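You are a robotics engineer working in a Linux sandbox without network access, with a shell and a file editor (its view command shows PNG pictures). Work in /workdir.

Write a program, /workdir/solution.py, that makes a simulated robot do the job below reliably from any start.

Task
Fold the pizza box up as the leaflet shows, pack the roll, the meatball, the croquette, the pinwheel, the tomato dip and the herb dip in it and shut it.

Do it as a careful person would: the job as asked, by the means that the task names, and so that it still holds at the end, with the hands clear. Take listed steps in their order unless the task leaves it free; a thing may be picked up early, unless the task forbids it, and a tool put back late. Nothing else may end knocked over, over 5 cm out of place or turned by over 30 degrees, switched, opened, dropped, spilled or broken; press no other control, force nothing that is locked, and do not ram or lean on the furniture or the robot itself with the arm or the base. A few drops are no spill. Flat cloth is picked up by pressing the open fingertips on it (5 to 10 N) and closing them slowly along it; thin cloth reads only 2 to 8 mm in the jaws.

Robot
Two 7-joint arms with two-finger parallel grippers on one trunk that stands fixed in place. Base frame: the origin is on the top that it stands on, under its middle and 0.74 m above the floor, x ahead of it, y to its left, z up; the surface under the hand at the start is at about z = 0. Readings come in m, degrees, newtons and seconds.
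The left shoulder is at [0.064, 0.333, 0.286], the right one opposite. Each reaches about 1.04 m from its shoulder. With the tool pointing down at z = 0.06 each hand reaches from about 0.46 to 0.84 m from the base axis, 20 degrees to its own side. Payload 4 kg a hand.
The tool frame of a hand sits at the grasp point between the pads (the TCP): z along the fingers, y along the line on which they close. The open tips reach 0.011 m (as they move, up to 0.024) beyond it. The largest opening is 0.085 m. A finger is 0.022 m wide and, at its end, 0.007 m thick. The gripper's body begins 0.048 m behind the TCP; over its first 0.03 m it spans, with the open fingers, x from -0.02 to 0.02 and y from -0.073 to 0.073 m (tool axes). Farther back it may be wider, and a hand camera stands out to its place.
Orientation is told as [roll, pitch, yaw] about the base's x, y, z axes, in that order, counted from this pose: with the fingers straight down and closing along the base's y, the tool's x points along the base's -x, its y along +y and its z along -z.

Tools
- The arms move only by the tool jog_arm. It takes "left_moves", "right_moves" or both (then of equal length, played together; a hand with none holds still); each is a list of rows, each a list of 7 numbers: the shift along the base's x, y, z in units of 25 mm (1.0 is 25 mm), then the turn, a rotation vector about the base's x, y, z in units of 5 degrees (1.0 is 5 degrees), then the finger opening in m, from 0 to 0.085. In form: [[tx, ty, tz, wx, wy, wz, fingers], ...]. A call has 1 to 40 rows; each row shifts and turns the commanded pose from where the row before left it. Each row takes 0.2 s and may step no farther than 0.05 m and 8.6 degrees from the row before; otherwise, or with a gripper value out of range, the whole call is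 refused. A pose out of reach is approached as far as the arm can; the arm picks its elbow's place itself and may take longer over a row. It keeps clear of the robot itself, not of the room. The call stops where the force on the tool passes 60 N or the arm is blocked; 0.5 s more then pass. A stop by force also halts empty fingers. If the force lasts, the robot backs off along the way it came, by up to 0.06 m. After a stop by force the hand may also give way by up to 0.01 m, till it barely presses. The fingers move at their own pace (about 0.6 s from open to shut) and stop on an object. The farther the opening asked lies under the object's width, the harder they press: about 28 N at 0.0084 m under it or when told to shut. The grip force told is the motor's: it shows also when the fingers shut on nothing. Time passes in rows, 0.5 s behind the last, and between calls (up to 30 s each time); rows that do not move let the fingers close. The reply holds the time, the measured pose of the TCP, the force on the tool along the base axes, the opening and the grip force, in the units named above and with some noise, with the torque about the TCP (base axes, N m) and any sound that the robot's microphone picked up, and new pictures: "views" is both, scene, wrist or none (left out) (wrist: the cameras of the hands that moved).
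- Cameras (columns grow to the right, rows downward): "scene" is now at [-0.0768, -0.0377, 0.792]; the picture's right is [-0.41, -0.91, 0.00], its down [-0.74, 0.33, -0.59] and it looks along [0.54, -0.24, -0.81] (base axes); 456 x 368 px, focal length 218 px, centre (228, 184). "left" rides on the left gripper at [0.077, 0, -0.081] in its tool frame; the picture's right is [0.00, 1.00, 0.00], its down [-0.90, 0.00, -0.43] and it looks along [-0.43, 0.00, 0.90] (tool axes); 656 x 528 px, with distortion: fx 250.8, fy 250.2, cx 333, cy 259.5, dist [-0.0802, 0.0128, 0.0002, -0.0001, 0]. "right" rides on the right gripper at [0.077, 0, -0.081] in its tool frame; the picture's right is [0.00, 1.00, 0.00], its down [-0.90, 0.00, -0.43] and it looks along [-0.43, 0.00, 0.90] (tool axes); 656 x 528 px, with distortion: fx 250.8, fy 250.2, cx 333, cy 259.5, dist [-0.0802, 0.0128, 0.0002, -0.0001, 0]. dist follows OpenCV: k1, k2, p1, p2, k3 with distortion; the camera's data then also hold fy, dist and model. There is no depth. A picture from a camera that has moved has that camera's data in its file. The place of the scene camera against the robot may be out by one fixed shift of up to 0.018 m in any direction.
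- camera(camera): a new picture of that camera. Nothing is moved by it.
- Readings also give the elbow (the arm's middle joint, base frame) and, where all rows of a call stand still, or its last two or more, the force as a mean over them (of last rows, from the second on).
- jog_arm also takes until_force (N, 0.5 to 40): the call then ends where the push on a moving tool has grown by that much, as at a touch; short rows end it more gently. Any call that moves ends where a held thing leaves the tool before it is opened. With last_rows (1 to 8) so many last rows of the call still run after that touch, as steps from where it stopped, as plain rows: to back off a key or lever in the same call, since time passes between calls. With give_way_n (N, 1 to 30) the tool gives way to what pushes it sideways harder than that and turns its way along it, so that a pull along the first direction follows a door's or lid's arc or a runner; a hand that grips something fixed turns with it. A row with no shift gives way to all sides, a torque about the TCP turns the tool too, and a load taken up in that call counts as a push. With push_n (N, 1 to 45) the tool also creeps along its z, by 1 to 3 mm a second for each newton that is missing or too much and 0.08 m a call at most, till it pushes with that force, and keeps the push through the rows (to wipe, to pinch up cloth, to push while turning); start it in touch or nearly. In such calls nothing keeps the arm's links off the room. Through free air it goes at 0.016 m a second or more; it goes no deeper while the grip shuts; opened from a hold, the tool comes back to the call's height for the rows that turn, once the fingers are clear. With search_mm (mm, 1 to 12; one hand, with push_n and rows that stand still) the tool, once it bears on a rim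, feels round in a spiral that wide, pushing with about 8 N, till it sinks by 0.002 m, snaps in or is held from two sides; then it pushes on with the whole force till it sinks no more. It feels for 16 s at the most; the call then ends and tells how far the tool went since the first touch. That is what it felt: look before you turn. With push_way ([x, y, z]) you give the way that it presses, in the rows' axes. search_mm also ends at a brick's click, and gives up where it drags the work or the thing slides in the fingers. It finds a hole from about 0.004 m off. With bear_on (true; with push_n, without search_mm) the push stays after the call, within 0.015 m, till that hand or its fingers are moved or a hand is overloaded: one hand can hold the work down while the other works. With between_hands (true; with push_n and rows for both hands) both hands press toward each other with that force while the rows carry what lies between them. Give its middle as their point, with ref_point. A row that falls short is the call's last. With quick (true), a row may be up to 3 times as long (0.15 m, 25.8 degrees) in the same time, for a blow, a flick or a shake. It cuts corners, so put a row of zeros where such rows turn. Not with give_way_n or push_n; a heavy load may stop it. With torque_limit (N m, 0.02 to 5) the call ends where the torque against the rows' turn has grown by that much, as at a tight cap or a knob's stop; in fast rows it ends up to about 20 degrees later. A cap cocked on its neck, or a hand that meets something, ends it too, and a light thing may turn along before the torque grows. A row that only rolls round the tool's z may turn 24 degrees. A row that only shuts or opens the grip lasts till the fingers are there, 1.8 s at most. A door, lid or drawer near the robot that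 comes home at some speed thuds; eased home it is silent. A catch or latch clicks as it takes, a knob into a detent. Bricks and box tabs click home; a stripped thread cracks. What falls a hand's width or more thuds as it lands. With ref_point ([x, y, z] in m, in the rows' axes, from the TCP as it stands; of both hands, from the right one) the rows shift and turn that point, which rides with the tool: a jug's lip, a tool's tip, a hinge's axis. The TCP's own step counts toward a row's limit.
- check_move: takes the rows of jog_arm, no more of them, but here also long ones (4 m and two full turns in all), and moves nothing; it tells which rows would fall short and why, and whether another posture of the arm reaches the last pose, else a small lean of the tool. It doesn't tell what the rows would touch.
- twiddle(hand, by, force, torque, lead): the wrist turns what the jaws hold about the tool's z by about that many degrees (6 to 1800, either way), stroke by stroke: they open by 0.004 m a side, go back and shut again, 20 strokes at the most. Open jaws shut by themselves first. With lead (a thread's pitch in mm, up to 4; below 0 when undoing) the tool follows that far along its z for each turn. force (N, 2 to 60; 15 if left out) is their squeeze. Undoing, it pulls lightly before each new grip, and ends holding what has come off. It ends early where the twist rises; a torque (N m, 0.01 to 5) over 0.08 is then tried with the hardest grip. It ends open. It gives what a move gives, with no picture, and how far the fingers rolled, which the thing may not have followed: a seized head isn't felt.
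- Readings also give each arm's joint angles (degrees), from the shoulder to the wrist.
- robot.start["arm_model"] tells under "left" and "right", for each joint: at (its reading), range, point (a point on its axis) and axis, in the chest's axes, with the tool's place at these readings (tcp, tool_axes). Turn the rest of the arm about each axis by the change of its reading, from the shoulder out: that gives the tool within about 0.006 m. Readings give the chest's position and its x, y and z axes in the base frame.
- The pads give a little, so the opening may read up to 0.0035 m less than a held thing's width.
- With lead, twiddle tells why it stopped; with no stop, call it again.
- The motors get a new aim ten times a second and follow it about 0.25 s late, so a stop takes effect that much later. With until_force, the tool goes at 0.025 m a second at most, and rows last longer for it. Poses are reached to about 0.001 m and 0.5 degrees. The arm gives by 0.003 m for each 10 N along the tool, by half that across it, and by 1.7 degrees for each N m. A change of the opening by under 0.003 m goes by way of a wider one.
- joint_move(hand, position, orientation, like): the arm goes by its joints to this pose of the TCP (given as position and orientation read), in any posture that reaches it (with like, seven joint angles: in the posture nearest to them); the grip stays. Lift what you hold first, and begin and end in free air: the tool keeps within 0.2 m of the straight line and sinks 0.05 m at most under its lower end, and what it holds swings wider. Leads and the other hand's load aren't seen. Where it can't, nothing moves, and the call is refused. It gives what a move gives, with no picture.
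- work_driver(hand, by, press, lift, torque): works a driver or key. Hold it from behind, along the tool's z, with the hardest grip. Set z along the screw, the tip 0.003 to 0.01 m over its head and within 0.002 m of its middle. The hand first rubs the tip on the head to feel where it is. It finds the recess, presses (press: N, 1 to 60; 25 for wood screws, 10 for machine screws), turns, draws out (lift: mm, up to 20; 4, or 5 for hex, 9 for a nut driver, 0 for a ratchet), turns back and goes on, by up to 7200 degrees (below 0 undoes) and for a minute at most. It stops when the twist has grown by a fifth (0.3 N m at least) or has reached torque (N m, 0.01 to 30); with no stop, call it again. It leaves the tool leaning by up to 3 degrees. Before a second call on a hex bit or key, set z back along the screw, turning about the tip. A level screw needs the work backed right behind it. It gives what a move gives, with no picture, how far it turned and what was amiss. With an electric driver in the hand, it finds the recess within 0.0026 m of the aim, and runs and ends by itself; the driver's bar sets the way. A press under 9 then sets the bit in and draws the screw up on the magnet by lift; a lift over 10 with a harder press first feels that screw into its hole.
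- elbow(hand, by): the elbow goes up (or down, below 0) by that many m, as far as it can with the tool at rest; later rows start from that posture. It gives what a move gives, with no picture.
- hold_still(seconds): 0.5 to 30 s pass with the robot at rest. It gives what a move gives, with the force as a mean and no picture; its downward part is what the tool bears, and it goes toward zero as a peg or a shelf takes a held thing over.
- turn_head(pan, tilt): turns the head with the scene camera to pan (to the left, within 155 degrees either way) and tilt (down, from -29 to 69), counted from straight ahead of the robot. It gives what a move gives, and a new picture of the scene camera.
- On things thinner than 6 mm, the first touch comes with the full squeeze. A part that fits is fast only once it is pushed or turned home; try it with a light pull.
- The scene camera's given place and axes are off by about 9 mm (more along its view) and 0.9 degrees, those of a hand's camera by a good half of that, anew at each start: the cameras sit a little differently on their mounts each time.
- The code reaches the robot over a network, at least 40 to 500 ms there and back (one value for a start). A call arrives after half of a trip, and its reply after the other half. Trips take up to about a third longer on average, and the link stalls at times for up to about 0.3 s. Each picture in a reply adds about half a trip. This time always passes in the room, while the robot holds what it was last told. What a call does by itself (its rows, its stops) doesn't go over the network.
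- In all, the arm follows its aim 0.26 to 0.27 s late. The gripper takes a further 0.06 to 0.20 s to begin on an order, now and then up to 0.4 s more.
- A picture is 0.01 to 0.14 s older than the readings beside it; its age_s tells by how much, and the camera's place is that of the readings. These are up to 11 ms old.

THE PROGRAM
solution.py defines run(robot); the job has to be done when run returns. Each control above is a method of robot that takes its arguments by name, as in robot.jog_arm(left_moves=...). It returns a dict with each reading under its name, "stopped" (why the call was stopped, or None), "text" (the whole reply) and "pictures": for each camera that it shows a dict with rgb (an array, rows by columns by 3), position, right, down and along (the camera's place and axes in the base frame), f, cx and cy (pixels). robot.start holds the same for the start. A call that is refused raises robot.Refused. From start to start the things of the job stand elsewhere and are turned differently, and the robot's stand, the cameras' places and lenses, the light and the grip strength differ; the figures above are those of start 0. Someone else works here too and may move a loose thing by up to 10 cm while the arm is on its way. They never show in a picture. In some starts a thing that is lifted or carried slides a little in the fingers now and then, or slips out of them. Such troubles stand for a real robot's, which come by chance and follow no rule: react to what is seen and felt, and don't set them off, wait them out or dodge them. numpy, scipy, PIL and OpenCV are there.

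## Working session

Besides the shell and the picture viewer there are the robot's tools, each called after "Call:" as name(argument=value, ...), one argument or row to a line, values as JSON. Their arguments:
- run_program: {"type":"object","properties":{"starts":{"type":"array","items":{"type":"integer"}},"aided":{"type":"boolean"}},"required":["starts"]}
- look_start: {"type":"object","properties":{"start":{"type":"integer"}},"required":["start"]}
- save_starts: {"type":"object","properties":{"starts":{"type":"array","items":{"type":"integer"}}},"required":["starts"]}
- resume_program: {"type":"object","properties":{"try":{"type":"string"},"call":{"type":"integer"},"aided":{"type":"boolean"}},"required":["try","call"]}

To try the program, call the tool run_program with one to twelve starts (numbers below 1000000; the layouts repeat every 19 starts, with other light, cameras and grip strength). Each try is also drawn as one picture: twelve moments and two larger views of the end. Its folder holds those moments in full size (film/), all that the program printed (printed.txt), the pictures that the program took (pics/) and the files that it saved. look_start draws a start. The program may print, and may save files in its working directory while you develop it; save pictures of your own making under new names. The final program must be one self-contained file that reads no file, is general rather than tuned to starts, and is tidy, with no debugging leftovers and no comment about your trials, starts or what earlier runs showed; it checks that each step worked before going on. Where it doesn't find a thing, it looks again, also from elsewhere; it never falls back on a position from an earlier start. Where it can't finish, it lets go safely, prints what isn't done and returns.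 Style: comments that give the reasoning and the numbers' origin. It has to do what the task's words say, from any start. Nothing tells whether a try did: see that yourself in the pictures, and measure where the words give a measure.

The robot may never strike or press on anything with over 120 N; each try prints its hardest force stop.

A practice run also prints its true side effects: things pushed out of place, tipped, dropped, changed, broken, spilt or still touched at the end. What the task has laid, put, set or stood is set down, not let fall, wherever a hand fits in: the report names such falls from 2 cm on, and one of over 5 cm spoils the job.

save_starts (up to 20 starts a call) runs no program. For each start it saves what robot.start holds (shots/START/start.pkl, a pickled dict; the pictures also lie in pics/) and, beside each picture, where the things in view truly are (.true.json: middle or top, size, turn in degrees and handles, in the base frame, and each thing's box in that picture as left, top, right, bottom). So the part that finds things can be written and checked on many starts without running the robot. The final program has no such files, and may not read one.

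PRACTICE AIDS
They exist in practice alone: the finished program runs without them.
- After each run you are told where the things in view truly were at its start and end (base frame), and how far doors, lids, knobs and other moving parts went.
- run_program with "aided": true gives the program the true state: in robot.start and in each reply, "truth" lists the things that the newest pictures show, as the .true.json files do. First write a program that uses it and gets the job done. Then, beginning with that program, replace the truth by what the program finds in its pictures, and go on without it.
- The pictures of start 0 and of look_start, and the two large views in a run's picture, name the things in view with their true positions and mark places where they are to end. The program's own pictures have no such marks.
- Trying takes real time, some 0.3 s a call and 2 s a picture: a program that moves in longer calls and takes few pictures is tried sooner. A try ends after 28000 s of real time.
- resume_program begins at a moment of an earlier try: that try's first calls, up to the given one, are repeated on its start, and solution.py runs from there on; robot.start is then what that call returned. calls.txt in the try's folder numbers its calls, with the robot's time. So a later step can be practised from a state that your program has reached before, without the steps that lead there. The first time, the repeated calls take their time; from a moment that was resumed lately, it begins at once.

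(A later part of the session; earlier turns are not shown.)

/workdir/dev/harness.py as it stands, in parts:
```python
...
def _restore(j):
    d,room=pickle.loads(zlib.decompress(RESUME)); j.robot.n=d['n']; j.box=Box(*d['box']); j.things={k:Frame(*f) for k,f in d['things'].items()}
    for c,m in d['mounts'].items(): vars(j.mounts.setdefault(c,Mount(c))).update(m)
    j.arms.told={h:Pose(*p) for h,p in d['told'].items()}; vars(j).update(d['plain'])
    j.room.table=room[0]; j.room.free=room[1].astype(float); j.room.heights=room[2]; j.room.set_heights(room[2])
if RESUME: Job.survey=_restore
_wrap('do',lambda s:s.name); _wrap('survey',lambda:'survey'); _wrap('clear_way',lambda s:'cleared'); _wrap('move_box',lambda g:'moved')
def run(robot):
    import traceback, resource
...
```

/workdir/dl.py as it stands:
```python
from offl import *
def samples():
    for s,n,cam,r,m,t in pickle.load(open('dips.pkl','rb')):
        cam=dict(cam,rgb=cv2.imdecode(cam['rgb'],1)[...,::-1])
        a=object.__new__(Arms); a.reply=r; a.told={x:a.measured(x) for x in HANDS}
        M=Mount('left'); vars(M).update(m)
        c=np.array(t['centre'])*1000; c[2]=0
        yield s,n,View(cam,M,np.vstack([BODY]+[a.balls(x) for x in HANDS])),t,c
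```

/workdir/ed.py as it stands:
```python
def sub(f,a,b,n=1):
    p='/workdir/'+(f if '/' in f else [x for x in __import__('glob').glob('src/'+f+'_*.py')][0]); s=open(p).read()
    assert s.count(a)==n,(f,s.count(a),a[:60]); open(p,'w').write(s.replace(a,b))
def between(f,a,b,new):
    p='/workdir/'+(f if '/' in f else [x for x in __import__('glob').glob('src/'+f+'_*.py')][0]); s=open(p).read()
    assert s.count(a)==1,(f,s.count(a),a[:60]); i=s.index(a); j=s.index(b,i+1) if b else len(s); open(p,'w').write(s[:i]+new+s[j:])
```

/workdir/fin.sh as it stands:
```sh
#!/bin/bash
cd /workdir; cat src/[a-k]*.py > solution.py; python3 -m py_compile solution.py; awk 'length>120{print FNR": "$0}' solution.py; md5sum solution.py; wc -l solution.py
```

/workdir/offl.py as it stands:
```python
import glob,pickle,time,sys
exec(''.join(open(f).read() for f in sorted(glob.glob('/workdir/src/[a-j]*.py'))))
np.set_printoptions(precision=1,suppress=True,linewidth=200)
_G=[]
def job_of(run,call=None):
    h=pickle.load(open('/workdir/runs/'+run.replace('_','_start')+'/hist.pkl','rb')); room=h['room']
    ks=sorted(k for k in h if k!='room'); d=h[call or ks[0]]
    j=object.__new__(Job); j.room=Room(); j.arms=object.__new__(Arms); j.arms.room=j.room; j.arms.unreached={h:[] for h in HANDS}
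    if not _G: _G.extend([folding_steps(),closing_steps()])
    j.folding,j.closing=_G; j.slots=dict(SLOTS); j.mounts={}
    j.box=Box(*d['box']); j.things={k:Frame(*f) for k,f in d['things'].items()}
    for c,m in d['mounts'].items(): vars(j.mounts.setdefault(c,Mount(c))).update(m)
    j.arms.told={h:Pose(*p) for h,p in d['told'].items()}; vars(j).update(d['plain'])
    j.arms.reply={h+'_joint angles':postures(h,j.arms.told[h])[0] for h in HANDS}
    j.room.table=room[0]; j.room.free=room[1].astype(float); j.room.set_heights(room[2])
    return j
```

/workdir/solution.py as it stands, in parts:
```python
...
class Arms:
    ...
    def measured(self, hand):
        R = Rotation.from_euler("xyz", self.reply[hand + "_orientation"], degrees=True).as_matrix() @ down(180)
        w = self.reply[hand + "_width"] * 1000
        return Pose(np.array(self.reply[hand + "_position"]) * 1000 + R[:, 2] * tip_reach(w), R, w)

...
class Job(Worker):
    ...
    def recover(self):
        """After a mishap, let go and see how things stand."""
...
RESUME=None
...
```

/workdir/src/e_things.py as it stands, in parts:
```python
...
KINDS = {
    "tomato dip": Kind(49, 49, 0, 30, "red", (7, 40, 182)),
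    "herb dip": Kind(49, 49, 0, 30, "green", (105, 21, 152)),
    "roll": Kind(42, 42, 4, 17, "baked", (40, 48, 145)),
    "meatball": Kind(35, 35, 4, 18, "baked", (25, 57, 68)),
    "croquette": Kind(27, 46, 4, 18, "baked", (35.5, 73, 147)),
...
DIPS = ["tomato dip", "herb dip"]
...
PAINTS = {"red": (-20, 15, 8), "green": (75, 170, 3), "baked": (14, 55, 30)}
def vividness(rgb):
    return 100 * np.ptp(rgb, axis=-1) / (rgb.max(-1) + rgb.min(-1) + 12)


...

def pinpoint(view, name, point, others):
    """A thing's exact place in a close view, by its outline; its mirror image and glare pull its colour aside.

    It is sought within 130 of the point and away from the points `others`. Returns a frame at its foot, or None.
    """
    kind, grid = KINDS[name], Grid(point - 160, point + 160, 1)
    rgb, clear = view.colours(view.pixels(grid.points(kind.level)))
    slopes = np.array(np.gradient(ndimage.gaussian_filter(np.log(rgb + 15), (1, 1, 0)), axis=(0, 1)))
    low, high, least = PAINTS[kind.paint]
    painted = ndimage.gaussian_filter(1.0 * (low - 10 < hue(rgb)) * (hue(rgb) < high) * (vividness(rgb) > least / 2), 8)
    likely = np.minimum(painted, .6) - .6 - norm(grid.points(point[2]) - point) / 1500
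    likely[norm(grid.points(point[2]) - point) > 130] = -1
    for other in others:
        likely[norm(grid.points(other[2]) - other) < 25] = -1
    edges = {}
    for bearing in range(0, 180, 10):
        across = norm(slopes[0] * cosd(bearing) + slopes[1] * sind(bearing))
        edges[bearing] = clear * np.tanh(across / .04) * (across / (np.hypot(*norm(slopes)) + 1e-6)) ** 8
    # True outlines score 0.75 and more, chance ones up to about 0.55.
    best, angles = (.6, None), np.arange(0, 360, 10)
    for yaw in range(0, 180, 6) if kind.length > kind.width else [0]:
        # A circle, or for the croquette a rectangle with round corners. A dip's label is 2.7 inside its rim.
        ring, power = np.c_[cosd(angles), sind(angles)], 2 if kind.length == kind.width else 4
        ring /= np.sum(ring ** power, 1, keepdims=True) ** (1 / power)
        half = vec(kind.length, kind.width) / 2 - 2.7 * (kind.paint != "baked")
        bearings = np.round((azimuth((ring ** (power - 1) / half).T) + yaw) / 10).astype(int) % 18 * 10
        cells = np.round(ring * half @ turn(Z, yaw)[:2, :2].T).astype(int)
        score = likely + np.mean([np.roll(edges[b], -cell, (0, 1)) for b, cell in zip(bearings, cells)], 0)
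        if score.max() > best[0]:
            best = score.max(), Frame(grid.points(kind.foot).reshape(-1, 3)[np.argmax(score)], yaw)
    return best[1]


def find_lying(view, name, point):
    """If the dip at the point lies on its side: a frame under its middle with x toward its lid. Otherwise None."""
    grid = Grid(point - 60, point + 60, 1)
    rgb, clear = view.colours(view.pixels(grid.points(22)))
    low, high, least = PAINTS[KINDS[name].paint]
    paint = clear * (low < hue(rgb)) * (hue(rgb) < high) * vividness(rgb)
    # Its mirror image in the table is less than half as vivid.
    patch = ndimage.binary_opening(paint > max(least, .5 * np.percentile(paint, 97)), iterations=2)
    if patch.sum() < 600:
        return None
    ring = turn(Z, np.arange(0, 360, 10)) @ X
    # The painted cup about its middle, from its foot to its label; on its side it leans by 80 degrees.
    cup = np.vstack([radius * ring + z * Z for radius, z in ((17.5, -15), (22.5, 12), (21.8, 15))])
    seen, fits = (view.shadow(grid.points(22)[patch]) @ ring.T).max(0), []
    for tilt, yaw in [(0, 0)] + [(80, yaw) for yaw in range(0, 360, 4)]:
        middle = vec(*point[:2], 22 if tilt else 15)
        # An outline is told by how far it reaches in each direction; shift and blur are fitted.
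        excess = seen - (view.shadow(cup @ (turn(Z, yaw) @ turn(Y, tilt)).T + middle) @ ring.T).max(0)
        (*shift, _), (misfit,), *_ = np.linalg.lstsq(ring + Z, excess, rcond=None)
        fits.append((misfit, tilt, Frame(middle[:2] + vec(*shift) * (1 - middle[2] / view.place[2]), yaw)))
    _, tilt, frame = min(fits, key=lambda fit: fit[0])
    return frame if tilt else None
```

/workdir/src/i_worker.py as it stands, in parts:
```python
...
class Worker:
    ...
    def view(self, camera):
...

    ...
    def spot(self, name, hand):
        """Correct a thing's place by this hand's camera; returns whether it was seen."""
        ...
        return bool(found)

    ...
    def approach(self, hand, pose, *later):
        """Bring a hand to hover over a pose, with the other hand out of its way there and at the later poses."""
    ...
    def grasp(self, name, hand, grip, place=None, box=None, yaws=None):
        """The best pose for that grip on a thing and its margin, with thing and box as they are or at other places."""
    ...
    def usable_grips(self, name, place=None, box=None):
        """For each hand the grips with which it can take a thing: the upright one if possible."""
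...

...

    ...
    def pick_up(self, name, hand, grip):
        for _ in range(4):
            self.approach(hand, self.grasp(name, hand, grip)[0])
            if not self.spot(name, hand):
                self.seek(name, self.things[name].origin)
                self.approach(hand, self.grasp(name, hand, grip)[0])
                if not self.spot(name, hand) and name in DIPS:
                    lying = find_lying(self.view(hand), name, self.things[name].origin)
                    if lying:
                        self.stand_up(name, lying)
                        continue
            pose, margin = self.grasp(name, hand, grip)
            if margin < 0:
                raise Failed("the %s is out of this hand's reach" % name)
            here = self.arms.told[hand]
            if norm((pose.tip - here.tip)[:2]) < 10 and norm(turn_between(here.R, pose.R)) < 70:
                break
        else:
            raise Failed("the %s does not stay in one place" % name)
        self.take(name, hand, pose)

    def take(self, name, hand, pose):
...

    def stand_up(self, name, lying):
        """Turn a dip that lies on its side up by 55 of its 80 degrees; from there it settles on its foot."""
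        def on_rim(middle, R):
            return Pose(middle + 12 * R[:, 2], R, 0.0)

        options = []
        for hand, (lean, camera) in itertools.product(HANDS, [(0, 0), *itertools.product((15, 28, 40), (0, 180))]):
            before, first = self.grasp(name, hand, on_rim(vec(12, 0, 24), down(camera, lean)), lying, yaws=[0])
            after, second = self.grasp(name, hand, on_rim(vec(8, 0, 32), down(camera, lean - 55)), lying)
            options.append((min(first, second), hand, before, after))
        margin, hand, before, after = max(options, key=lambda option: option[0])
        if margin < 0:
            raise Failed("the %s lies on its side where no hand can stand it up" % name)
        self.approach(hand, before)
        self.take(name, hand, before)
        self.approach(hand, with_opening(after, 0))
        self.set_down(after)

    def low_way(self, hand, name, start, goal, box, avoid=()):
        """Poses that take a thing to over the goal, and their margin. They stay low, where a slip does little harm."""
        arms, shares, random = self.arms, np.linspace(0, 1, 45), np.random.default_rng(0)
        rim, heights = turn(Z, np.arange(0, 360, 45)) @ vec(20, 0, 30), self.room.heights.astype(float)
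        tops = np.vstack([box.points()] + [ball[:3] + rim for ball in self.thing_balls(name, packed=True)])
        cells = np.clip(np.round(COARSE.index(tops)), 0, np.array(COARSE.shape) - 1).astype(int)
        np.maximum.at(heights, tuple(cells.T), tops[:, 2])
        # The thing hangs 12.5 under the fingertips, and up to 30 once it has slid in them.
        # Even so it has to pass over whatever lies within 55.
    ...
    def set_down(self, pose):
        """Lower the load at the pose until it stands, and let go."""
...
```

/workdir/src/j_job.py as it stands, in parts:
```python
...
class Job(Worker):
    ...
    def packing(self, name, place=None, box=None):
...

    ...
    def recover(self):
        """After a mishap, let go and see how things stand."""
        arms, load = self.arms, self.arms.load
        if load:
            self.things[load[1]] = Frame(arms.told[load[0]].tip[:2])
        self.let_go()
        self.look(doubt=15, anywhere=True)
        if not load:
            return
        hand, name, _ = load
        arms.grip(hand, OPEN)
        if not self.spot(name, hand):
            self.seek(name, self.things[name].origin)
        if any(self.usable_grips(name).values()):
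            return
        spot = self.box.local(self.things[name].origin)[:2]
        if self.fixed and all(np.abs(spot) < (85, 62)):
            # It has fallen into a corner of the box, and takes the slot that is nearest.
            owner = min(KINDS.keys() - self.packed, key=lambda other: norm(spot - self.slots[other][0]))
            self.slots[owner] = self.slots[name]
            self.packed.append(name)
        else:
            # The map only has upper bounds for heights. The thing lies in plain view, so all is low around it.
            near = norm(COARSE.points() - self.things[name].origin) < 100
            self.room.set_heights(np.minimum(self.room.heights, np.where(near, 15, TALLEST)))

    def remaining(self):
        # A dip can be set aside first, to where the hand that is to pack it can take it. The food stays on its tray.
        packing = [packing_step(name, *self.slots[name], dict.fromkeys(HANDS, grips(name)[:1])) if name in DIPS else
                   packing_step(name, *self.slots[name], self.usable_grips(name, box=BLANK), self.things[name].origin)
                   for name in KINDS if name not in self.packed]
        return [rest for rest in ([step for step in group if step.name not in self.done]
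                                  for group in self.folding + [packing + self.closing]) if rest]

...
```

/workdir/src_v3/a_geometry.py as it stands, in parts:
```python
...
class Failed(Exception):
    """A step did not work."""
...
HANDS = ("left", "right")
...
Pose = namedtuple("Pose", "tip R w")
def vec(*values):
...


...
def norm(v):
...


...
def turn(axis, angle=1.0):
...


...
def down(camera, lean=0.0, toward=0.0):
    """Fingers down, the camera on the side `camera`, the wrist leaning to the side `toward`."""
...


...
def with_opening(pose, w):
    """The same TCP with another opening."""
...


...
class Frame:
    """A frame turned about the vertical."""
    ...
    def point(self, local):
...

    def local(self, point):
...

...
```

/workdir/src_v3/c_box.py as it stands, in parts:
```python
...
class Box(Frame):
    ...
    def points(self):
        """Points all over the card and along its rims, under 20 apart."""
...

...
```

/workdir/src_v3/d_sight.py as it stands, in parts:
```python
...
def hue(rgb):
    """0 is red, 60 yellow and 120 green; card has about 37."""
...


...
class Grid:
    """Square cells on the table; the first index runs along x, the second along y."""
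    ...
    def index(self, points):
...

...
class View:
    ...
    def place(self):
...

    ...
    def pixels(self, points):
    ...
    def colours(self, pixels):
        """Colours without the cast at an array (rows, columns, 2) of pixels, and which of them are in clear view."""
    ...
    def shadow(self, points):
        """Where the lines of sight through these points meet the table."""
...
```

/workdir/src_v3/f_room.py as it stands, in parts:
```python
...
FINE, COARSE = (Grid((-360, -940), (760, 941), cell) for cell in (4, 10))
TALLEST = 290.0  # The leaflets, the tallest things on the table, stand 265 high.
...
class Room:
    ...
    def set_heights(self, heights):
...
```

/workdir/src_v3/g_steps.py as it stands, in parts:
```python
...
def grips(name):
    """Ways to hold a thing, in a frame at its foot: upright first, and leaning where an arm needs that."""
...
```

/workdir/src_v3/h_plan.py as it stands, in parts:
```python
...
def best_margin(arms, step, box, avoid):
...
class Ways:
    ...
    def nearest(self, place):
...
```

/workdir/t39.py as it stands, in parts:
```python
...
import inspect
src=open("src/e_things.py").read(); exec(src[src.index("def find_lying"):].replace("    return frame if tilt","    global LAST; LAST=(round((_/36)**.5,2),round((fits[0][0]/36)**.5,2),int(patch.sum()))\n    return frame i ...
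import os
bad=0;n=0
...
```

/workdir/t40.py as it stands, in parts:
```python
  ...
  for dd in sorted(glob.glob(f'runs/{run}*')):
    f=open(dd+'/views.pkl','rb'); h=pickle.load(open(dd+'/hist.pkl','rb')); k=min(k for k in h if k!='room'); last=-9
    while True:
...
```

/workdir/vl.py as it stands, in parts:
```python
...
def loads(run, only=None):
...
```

View /workdir/v1.png

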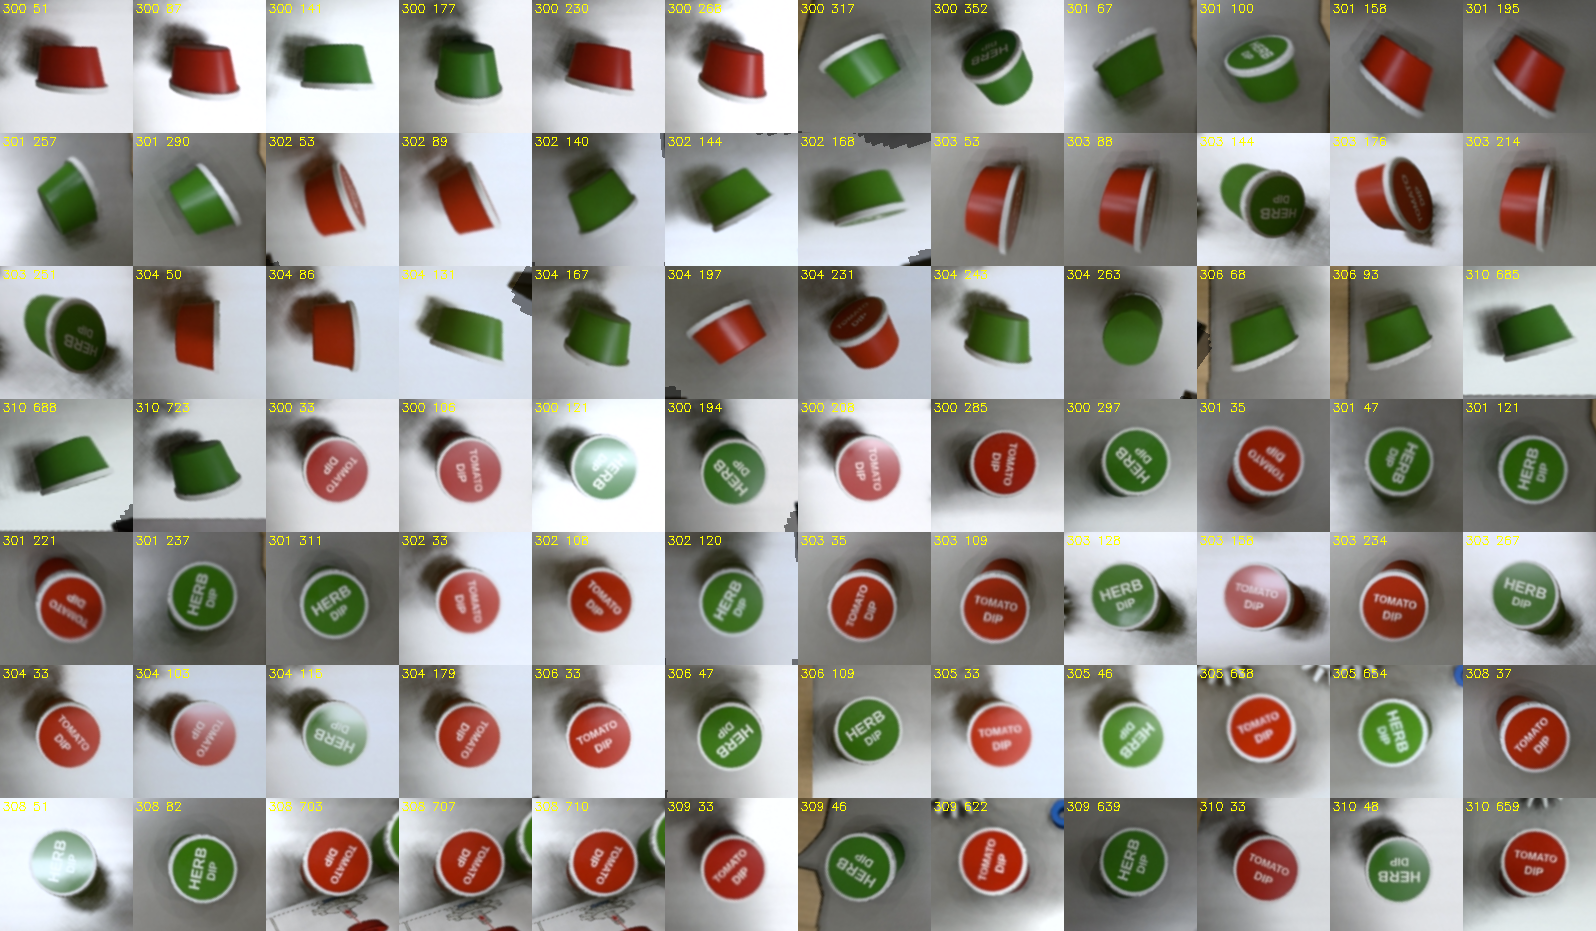

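```bash
cd /workdir && cat > t42.py <<'EOF'
from dl import *
src=open("src/e_things.py").read(); exec(src[src.index("def pinpoint"):].replace("return best[1]","return best").replace("(.6, None)","(0, None)").replace("    return frame if tilt","    global LAST; LAST=(round((_/36)**.5,2),round((fits[0][0]/36)**.5,2),int(patch.sum()))\n    return frame if tilt"))
U,L=[],[]
for s,n,v,t,c in samples():
    sc=pinpoint(v,t['name'],c+vec(3,-2,0),[])[0]
    (L if t.get('tilt',0)>8 else U).append((round(float(sc),2),s,n))
print(sorted(U)[:10]); print(sorted(L)[-14:])
EOF
python t42.py
```

```text
[(0.48, '308', 51), (0.68, '213', 712), (0.83, '304', 115), (0.88, '304', 103), (0.91, '300', 121), (0.92, '313', 57), (0.92, '315', 610), (0.93, '300', 208), (0.94, '201', 657), (0.94, '303', 158)]
[(0.6, '303', 53), (0.6, '304', 243), (0.6, '306', 68), (0.61, '300', 230), (0.61, '304', 167), (0.62, '304', 263), (0.62, '310', 685), (0.63, '302', 140), (0.63, '306', 93), (0.64, '300', 352), (0.65, '302', 168), (0.69, '304', 231), (0.76, '303', 251), (0.88, '303', 144)]
```

```bash
cd /workdir && cat > e1.py <<'EOF'
from ed import *
between('e', 'def find_lying(view', '    return frame if tilt else None\n', '''def find_lying(view, name, point):
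    """If the dip at the point lies on its side: a frame under its middle with x toward its lid. Otherwise None."""
    grid = Grid(point - 60, point + 60, 1)
    rgb, clear = view.colours(view.pixels(grid.points(22)))
    low, high, least = PAINTS[KINDS[name].paint]
    paint = clear * (low < hue(rgb)) * (hue(rgb) < high) * vividness(rgb)
    # Its mirror image in the table is less than half as vivid. On its side it scores up to 0.75 as a circle.
    patch = ndimage.binary_opening(paint > max(least, .5 * np.percentile(paint, 97)), iterations=2)
    if patch.sum() < 600 or pinpoint(view, name, point, [], .8):
        return None
    ring, middle = turn(Z, np.arange(0, 360, 10)) @ X, vec(*point[:2], 22)
    # The painted cup about its middle, from its foot to its label. On its side it leans by 80 degrees.
    cup = np.vstack([radius * ring + z * Z for radius, z in ((17.5, -15), (22.5, 12), (21.8, 15))]) @ turn(Y, 80).T
    seen, fits = (view.shadow(grid.points(22)[patch]) @ ring.T).max(0), []
    for yaw in range(0, 360, 4):
        # An outline is told by how far it reaches in each direction; its shift and its blur are fitted.
        excess = seen - (view.shadow(cup @ turn(Z, yaw).T + middle) @ ring.T).max(0)
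        shift = np.linalg.lstsq(ring + Z, excess, rcond=None)[0]
        fits.append((np.std(excess - ring @ shift), Frame((middle + shift * (1 - 22 / view.place[2]))[:2], yaw)))
    misfit, frame = min(fits, key=lambda fit: fit[0])
    return frame if misfit < 1.8 else None
#END''')
sub('e', '#END    return frame if tilt else None\n', '') if '#END    return' in open('src/e_things.py').read() else sub('e', '#END', '')
sub('e', 'def pinpoint(view, name, point, others):', 'def pinpoint(view, name, point, others, sure=.6):')
sub('e', '''    It is sought within 130 of the point and away from the points `others`. Returns a frame at its foot, or None.
''', '''    It is sought within 130 of the point and away from the points `others`. Returns a frame at its foot, or None
    if no outline scores `sure`: true ones score 0.75 and more, chance ones up to about 0.55.
''')
sub('e', '''    # True outlines score 0.75 and more, chance ones up to about 0.55.
    best, angles = (.6, None)''', '''    best, angles = (sure, None)''')
sub('i', '''                if not self.spot(name, hand) and name in DIPS:
                    lying = find_lying(self.view(hand), name, self.things[name].origin)
                    if lying:
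                        self.stand_up(name, lying)
                        continue
''', '''                self.spot(name, hand)
''')
between('i', '    def stand_up(self', '    def low_way', '''    def stand_up(self, name):
        """See that a dip stands on its foot."""
        for _ in range(3):
            hand, pose, margin = max(((hand, *self.grasp(name, hand, grip)) for grip in grips(name) for hand in HANDS),
                                     key=lambda option: min(option[2], 5))
            if margin < 0:
                return
            self.approach(hand, pose)
            lying = find_lying(self.view(hand), name, self.things[name].origin)
            if not lying:
                return
            self.tip_up(name, lying)
        raise Failed("the %s does not stay on its foot" % name)

    def tip_up(self, name, lying):
        """Turn a dip that lies on its side up by 55 of its 80 degrees; from there it settles on its foot."""
        def on_rim(middle, R):
            return Pose(middle + 12 * R[:, 2], R, 0.0)

        options = []
        for hand, (lean, camera) in itertools.product(HANDS, [(0, 0), *itertools.product((15, 28, 40), (0, 180))]):
            before, first = self.grasp(name, hand, on_rim(vec(13, 0, 24), down(camera, lean)), lying, yaws=[0])
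            after, second = self.grasp(name, hand, on_rim(vec(8, 0, 32), down(camera, lean - 55)), lying)
            options.append((min(first, second), hand, before, after))
        margin, hand, before, after = max(options, key=lambda option: option[0])
        if margin < 0:
            raise Failed("the %s lies on its side where no hand can stand it up" % name)
        self.approach(hand, before)
        self.take(name, hand, before)
        self.approach(hand, with_opening(after, 0))
        self.set_down(after)

''')
between('j', '        if any(self.usable_grips(name).values()):\n            return\n', '    def remaining', '''        spot = self.box.local(self.things[name].origin)[:2]
        beyond_reach = not any(self.usable_grips(name).values())
        if beyond_reach and self.fixed and all(np.abs(spot) < (85, 62)):
            # It has fallen into a corner of the box, and takes the slot that is nearest.
            owner = min(KINDS.keys() - self.packed, key=lambda other: norm(spot - self.slots[other][0]))
            self.slots[owner] = self.slots[name]
            self.packed.append(name)
        elif beyond_reach:
            # The map has only upper bounds for heights. The thing lies in plain view, so all is low around it.
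            near = norm(COARSE.points() - self.things[name].origin) < 100
            self.room.set_heights(np.minimum(self.room.heights, np.where(near, 15, TALLEST)))
        if name in DIPS:
            self.stand_up(name)

''')
EOF
cat ed.py; python e1.py; grep -n "def recover" -A34 src/j_job.py; tail -8 src/e_things.py; grep -n "def low_way" -B4 src/i_worker.py; cat > t43.py <<'EOF'
from dl import *
r={}
for s,n,v,t,c in samples():
    k=(t.get('tilt',0)>8,bool(find_lying(v,t['name'],c+vec(13,-12,0)))); r[k]=r.get(k,0)+1
print(r)
j=job_of('088_312',682); name='herb dip'; j.things[name]=Frame((153,496))
near = norm(COARSE.points() - j.things[name].origin) < 100
j.room.set_heights(np.minimum(j.room.heights, np.where(near, 15, TALLEST)))
print({h:len(g) for h,g in j.usable_grips(name).items()}, [j.grasp(name,'left',g)[1] for g in grips(name)], best_margin(j.arms,j.packing(name),j.box,None))
EOF
python t43.py
```

```text
def sub(f,a,b,n=1):
    p='/workdir/'+(f if '/' in f else [x for x in __import__('glob').glob('src/'+f+'_*.py')][0]); s=open(p).read()
    assert s.count(a)==n,(f,s.count(a),a[:60]); open(p,'w').write(s.replace(a,b))
def between(f,a,b,new):
    p='/workdir/'+(f if '/' in f else [x for x in __import__('glob').glob('src/'+f+'_*.py')][0]); s=open(p).read()
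    assert s.count(a)==1,(f,s.count(a),a[:60]); i=s.index(a); j=s.index(b,i+1) if b else len(s); open(p,'w').write(s[:i]+new+s[j:])
358:    def recover(self):
359-        """After a mishap, let go and see how things stand."""
360-        arms, load = self.arms, self.arms.load
361-        if load:
362-            self.things[load[1]] = Frame(arms.told[load[0]].tip[:2])
363-        self.let_go()
364-        self.look(doubt=15, anywhere=True)
365-        if not load:
366-            return
367-        hand, name, _ = load
368-        arms.grip(hand, OPEN)
369-        if not self.spot(name, hand):
370-            self.seek(name, self.things[name].origin)
371-        spot = self.box.local(self.things[name].origin)[:2]
372-        beyond_reach = not any(self.usable_grips(name).values())
373-        if beyond_reach and self.fixed and all(np.abs(spot) < (85, 62)):
374-            # It has fallen into a corner of the box, and takes the slot that is nearest.
375-            owner = min(KINDS.keys() - self.packed, key=lambda other: norm(spot - self.slots[other][0]))
376-            self.slots[owner] = self.slots[name]
377-            self.packed.append(name)
378-        elif beyond_reach:
379-            # The map has only upper bounds for heights. The thing lies in plain view, so all is low around it.
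380-            near = norm(COARSE.points() - self.things[name].origin) < 100
381-            self.room.set_heights(np.minimum(self.room.heights, np.where(near, 15, TALLEST)))
382-        if name in DIPS:
383-            self.stand_up(name)
384-
385-    def remaining(self):
386-        # A dip can be set aside first, to where the hand that is to pack it can take it. The food stays on its tray.
387-        packing = [packing_step(name, *self.slots[name], dict.fromkeys(HANDS, grips(name)[:1])) if name in DIPS else
388-                   packing_step(name, *self.slots[name], self.usable_grips(name, box=BLANK), self.things[name].origin)
389-                   for name in KINDS if name not in self.packed]
390-        return [rest for rest in ([step for step in group if step.name not in self.done]
391-                                  for group in self.folding + [packing + self.closing]) if rest]
392-
        # An outline is told by how far it reaches in each direction; its shift and its blur are fitted.
        excess = seen - (view.shadow(cup @ turn(Z, yaw).T + middle) @ ring.T).max(0)
        shift = np.linalg.lstsq(ring + Z, excess, rcond=None)[0]
        fits.append((np.std(excess - ring @ shift), Frame((middle + shift * (1 - 22 / view.place[2]))[:2], yaw)))
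    misfit, frame = min(fits, key=lambda fit: fit[0])
    return frame if misfit < 1.8 else None


359-        self.take(name, hand, before)
360-        self.approach(hand, with_opening(after, 0))
361-        self.set_down(after)
362-
363:    def low_way(self, hand, name, start, goal, box, avoid=()):
{(False, False): 101, (True, False): 12, (True, True): 26}
{'left': 1, 'right': 0} [np.float64(-29.484380091407047), np.float64(23.10267384390204), np.float64(0.1690047008301292)] 50.239532470703125
```

```bash
cd /workdir && cat > e1.py <<'EOF'
from ed import *
sub('e', "@ X, vec(*point[:2], 22)", "@ X, grid.points(22)[patch].mean(0)")
EOF
python e1.py; cat > t43.py <<'EOF'
from dl import *
S=list(samples())
src=open("src/e_things.py").read(); src=src[src.index("def find_lying"):].replace(" or pinpoint(view, name, point, [], .8)","").replace("return frame if misfit < 1.8 else None","return misfit,frame").replace("((17.5, -15), (22.5, 12), (21.8, 15))","CUP")
exec(src)
for CUP in [((17.5, -15), (22.5, 12), (21.8, 15)),((17.5, -15), (22.5, 12)),((18.5, -15), (23.5, 12)),((19, -15), (23, 12)),((19, -15), (24, 12)),((19, -15), (24, 11))]:
    R=[(find_lying(v,t['name'],c+vec(13,-12,0)),c,s,n) for s,n,v,t,c in S if 8<t.get('tilt',0)<100]
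    print(CUP,np.round(np.sort([r[0][0] for r in R])[[0,18,30,-4,-3,-2,-1]]*100),np.sort([norm(r[0][1].origin-r[1]) for r in R])[[18,-2,-1]], [find_lying(v,t['name'],c) and round(find_lying(v,t['name'],c)[0],1) for s,n,v,t,c in S if (s,n) in (('308',51),('213',712),('304',115))])
EOF
python t43.py
```

```text
((17.5, -15), (22.5, 12), (21.8, 15)) [ 61. 126. 163. 169. 169. 176. 219.] [2.9 5.8 6.2] [np.float64(1.4), np.float64(1.8), np.float64(1.8)]
((17.5, -15), (22.5, 12)) [ 67. 109. 131. 137. 146. 169. 199.] [1.6 5.  5.4] [np.float64(1.3), np.float64(1.7), np.float64(1.5)]
((18.5, -15), (23.5, 12)) [ 64. 102. 125. 139. 140. 167. 190.] [1.7 4.9 5.6] [np.float64(1.3), np.float64(1.6), np.float64(1.4)]
((19, -15), (23, 12)) [ 53.  89. 116. 121. 132. 150. 188.] [1.5 4.5 5.1] [np.float64(1.3), np.float64(1.7), np.float64(1.5)]
((19, -15), (24, 12)) [ 68. 103. 131. 144. 150. 162. 186.] [1.7 5.  5.4] [np.float64(1.3), np.float64(1.6), np.float64(1.4)]
((19, -15), (24, 11)) [ 74. 106. 133. 147. 154. 163. 177.] [1.4 4.5 5. ] [np.float64(1.3), np.float64(1.6), np.float64(1.4)]
```

```bash
cd /workdir && cat > e1.py <<'EOF'
from ed import *
sub('e', '''    # The painted cup about its middle, from its foot to its label. On its side it leans by 80 degrees.
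    cup = np.vstack([radius * ring + z * Z for radius, z in ((17.5, -15), (22.5, 12), (21.8, 15))]) @ turn(Y, 80).T
''', '''    # The painted cup about its middle, from its foot to under its rim. On its side it leans by 80 degrees.
    cup = np.vstack([19 * ring - 15 * Z, 23 * ring + 12 * Z]) @ turn(Y, 80).T
''')
sub('e', 'misfit < 1.8', 'misfit < 1.6')
sub('dev/harness.py', '''    d,room=pickle.loads(zlib.decompress(RESUME));''', '''    d,room,extra=min(pickle.loads(zlib.decompress(RESUME)),key=lambda e:norm(e[2].get('clock',0)-vec(j.robot.start['clock'])));''')
sub('dev/harness.py', '''j.room.set_heights(room[2])
if RESUME''', '''j.room.set_heights(room[2])
    if extra.get('load'):
        j.arms.told={h:j.arms.measured(h) for h in HANDS}; j.arms.load=(*extra['load'],None); j.recover()
if RESUME''')
EOF
python e1.py; cat > mk.sh <<'EOF'
#!/bin/bash
# mk.sh [stop=TEXT] [detail=f,g] [RUN CALL[:clock:hand:thing]]...
cd /workdir; python3 - "$@" <<'P'
import sys,pickle,glob,zlib
o=dict(x.split('=',1) for x in sys.argv[1:] if '=' in x); a=[x for x in sys.argv[1:] if '=' not in x]; r=None
if a:
    E=[]
    for run,c in zip(a[::2],a[1::2]):
        c=c.split(':'); h=pickle.load(open('runs/'+run.replace('_','_start')+'/hist.pkl','rb')); E.append((h[int(c[0])],h['room'],dict(clock=float(c[1]),load=c[2:]) if c[1:] else {}))
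    r=zlib.compress(pickle.dumps(E))
open('solution.py','w').write(''.join(open(f).read() for f in sorted(glob.glob('src/[a-j]*.py')))+f'RESUME={r!r}\nSTOP={o.get("stop")!r}\nDETAIL={o.get("detail","").split(",")!r}\n'+open('dev/harness.py').read())
P
python3 -m py_compile solution.py
EOF
./mk.sh "stop=pack the herb" 088_310 "672:1354:left:herb dip" 088_312 "682:1566:left:herb dip"; ls -la solution.py
```

```text
-rw-r--r-- 1 agent agent 240189 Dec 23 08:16 solution.py
```

Call:
resume_program(
  try="088_start310",
  call=679,
  aided=true,
)

```text
start 310: the program ran to its end; ended at 1457 s after 50 calls; force stops 0; side effects: none; picture: runs/090_start310/film.png
truly, at the start (base frame, m): pizza box middle [0.219, -0.276, 0.002], turned 76.0 degrees; roll middle [0.165, -0.533, 0.019], turned 124.0 degrees; pizza box inside top [0.218, -0.276, 0.003], turned 76.0 degrees; meatball middle [0.11, -0.579, 0.019], turned 124.0 degrees; croquette middle [0.216, -0.595, 0.017], turned 124.0 degrees; pinwheel middle [0.16, -0.64, 0.014], turned 124.0 degrees; tomato dip middle [0.365, -0.117, 0.015], turned 67.0 degrees; herb dip middle [0.15, -0.023, 0.015], turned -91.0 degrees; pizza box leaflet middle [-0.08, -0.638, 0.133], turned 96.0 degrees; baking tray middle [0.163, -0.587, 0.006], turned -141.0 degrees; pizza box right front ear middle [0.343, -0.188, 0.002], turned to 0.0 degrees (shut 90.0, open 0.0); pin wheel middle [0.3, 0.11, 0.006], turned -79.0 degrees
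truly, at the end (base frame, m): pizza box middle [0.338, -0.035, 0.002], turned 178.0 degrees; roll middle [0.165, -0.533, 0.019], turned 124.0 degrees; pizza box inside top [0.337, -0.037, 0.003], turned 178.0 degrees; meatball middle [0.11, -0.579, 0.019], turned 124.0 degrees; croquette middle [0.216, -0.595, 0.017], turned 124.0 degrees; pinwheel middle [0.16, -0.64, 0.014], turned 124.0 degrees; tomato dip middle [0.337, -0.068, 0.018], turned 35.0 degrees; herb dip middle [0.338, -0.011, 0.018], turned 2.0 degrees; pizza box wall top middle [0.341, 0.039, 0.041], turned to 94.7 degrees (shut 90.0, open 0.0); pizza box inner wall middle [0.34, 0.035, 0.021], turned to 84.2 degrees (shut 90.0, open 0.0); pizza box front wall middle [0.341, 0.042, 0.022], turned to 89.3 degrees (shut 90.0, open 0.0); pizza box left side middle [0.434, -0.039, 0.022], turned to 90.0 degrees (shut 90.0, open 0.0); pizza box right side middle [0.241, -0.031, 0.022], turned to 90.9 degrees (shut 90.0, open 0.0); pizza box left back ear middle [0.408, -0.111, 0.021], turned to 90.6 degrees (shut 90.0, open 0.0); pizza box back wall middle [0.334, -0.127, 0.014], turned to 39.9 degrees (shut 90.0, open 0.0); pizza box right back ear middle [0.261, -0.105, 0.021], turned to 90.9 degrees (shut 90.0, open 0.0)
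truly, parts that move: pizza box right front ear turns from 90 (shut) to 0 (open) degrees: 0 at the start, -77.7 to 171 on the way, 89.5 at the end; pizza box left front ear turns from 90 (shut) to 0 (open) degrees: 0 at the start, -73.4 to 171.9 on the way, 89.5 at the end; pizza box inner wall turns from 90 (shut) to 0 (open) degrees: 0 at the start, -1.4 to 109.1 on the way, 84.2 at the end; pizza box wall top turns from 90 (shut) to 0 (open) degrees: -0 at the start, -0 to 98.9 on the way, 94.7 at the end; pizza box front wall turns from 90 (shut) to 0 (open) degrees: -0 at the start, -0.1 to 90.8 on the way, 89.3 at the end; pizza box left side turns from 90 (shut) to 0 (open) degrees: 0 at the start, 0 to 159.4 on the way, 90 at the end; pizza box right side turns from 90 (shut) to 0 (open) degrees: 0 at the start, -0.1 to 160.4 on the way, 90.9 at the end; pizza box right back ear turns from 90 (shut) to 0 (open) degrees: 0 at the start, -77.6 to 172 on the way, 90.9 at the end
```

Call:
resume_program(
  try="088_start312",
  call=690,
  aided=true,
)

```text
start 312: the program ran to its end; ended at 1699 s after 35 calls; force stops 0; side effects: herb dip on the floor; picture: runs/091_start312/film.png
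truly, at the start (base frame, m): pizza box middle [0.193, 0.066, 0.002], turned 74.0 degrees; roll middle [0.234, -0.247, 0.019], turned -4.0 degrees; pizza box inside top [0.191, 0.066, 0.003], turned 74.0 degrees; meatball middle [0.232, -0.175, 0.019], turned -4.0 degrees; croquette middle [0.154, -0.248, 0.017], turned -4.0 degrees; pinwheel middle [0.152, -0.176, 0.014], turned -4.0 degrees; tomato dip middle [0.186, 0.311, 0.015], turned 104.0 degrees; herb dip middle [0.231, 0.407, 0.015], turned 86.0 degrees; pizza box right front ear middle [0.319, 0.152, 0.002], turned to 0.0 degrees (shut 90.0, open 0.0); pizza box inner wall middle [0.331, 0.027, 0.002], turned to -0.0 degrees (shut 90.0, open 0.0); pizza box right side middle [0.224, 0.178, 0.002], turned to 0.0 degrees (shut 90.0, open 0.0); pizza box wall top middle [0.309, 0.034, 0.002], turned to -0.0 degrees (shut 90.0, open 0.0); pizza box front wall middle [0.286, 0.04, 0.002], turned to -0.0 degrees (shut 90.0, open 0.0); pizza box left front ear middle [0.256, -0.073, 0.002], turned to 0.0 degrees (shut 90.0, open 0.0); baking tray middle [0.193, -0.212, 0.006], turned 91.0 degrees; pizza box right back ear middle [0.132, 0.204, 0.002], turned to 0.0 degrees (shut 90.0, open 0.0)
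truly, at the end (base frame, m): pizza box middle [0.248, 0.039, 0.002], turned 8.0 degrees; roll middle [0.234, -0.247, 0.019], turned -4.0 degrees; pizza box inside top [0.247, 0.04, 0.003], turned 8.0 degrees; meatball middle [0.232, -0.175, 0.019], turned -4.0 degrees; croquette middle [0.154, -0.248, 0.017], turned -4.0 degrees; pinwheel middle [0.152, -0.176, 0.014], turned -4.0 degrees; tomato dip middle [0.244, 0.074, 0.018], turned -172.0 degrees; herb dip middle [1.551, 0.127, -0.725], turned -120.0 degrees; pizza box lid flap middle [0.221, 0.227, 0.142], turned to 98.6 degrees (shut 90.0, open 0.0); pizza box right lid wing middle [0.328, 0.2, 0.09], turned to 46.6 degrees (shut 90.0, open 0.0); pizza box lid middle [0.226, 0.192, 0.081], turned to 7.3 degrees (shut 90.0, open 0.0); pin wheel middle [0.2, 0.51, 0.006], turned -79.0 degrees; pizza box left lid wing middle [0.126, 0.172, 0.09], turned to 47.8 degrees (shut 90.0, open 0.0); pin wheel middle [0.2, 0.6, 0.006], turned -90.0 degrees; baking tray middle [0.193, -0.212, 0.006], turned 91.0 degrees; pin wheel middle [0.11, 0.51, 0.006], turned -57.0 degrees
truly, parts that move: pizza box right front ear turns from 90 (shut) to 0 (open) degrees: 0 at the start, -75.4 to 172 on the way, 89.5 at the end; pizza box inner wall turns from 90 (shut) to 0 (open) degrees: -0 at the start, -0 to 108.6 on the way, 84.1 at the end; pizza box right side turns from 90 (shut) to 0 (open) degrees: 0 at the start, 0 to 159.9 on the way, 89.7 at the end; pizza box wall top turns from 90 (shut) to 0 (open) degrees: -0 at the start, -0 to 98.7 on the way, 94.9 at the end; pizza box front wall turns from 90 (shut) to 0 (open) degrees: -0 at the start, -0 to 91.6 on the way, 89.3 at the end; pizza box left front ear turns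 from 90 (shut) to 0 (open) degrees: 0 at the start, -77.6 to 169.3 on the way, 89.5 at the end; pizza box right back ear turns from 90 (shut) to 0 (open) degrees: 0 at the start, -75.4 to 172 on the way, 96.7 at the end; pizza box left side turns from 90 (shut) to 0 (open) degrees: 0 at the start, 0 to 160.5 on the way, 90 at the end
```

```bash
cd /workdir && ./lg 090_310 679 | cut -c1-150 | head -20; ./lg -s 091 | cut -c1-200; ./fin.sh; cat fin.sh; awk 'length>120' solution.py | head; python -m pyflakes solution.py 2>&1 | head; wc -l solution.py; cp solution.py final_v3.py
```

```text
-#691 1386s take r[-61.6 -147.2 15.5] w47.8 F[1. 0.2 2.5] 
!#698 1406s lower r[-43.9 -154.7 25.8] w47.8 F[-0.8 -0.2 0.4] stopped in row 11 (right hand): the force on the tool changed by as much as was asked; t
== survey at call 705
PLAN 0s (338,-37,178) 7
T#707 her(399,106)e1.9
T#709 her(397,105)e0.4
L#717 (338,-36,177.7) met92/92 err[-0.1 -0.2] 0.2 WT=85(95) IW=94(84)
!#720 1453s lower l[-0.1 -26.2 16.4] w48.8 F[-0.2 0.3 1.4] stopped in row 10 (left hand): the force on the tool changed by as much as was asked; the c
== pack the herb dip at call 722
EXC SystemError('stop') ['work:2338', 'g:2450']
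END 1456s cpu 6 mem 198
## 091_start312: 0 marks; 
FAILED spot herb dip
FAILED #717 survey : the herb dip was not found
EXC Failed('the herb dip was not found') ['work:2328', 'g:2448', 'g:2447', '_restore:2459', 'recover:2298', 'seek:1594']
END 1699s cpu 4 mem 196
53f802b9009be0e0e962d42fe12d2a70  solution.py
2363 solution.py
#!/bin/bash
cd /workdir; cat src/[a-k]*.py > solution.py; python3 -m py_compile solution.py; awk 'length>120{print FNR": "$0}' solution.py; md5sum solution.py; wc -l solution.py
python3.13: No module named pyflakes
2363 solution.py
```

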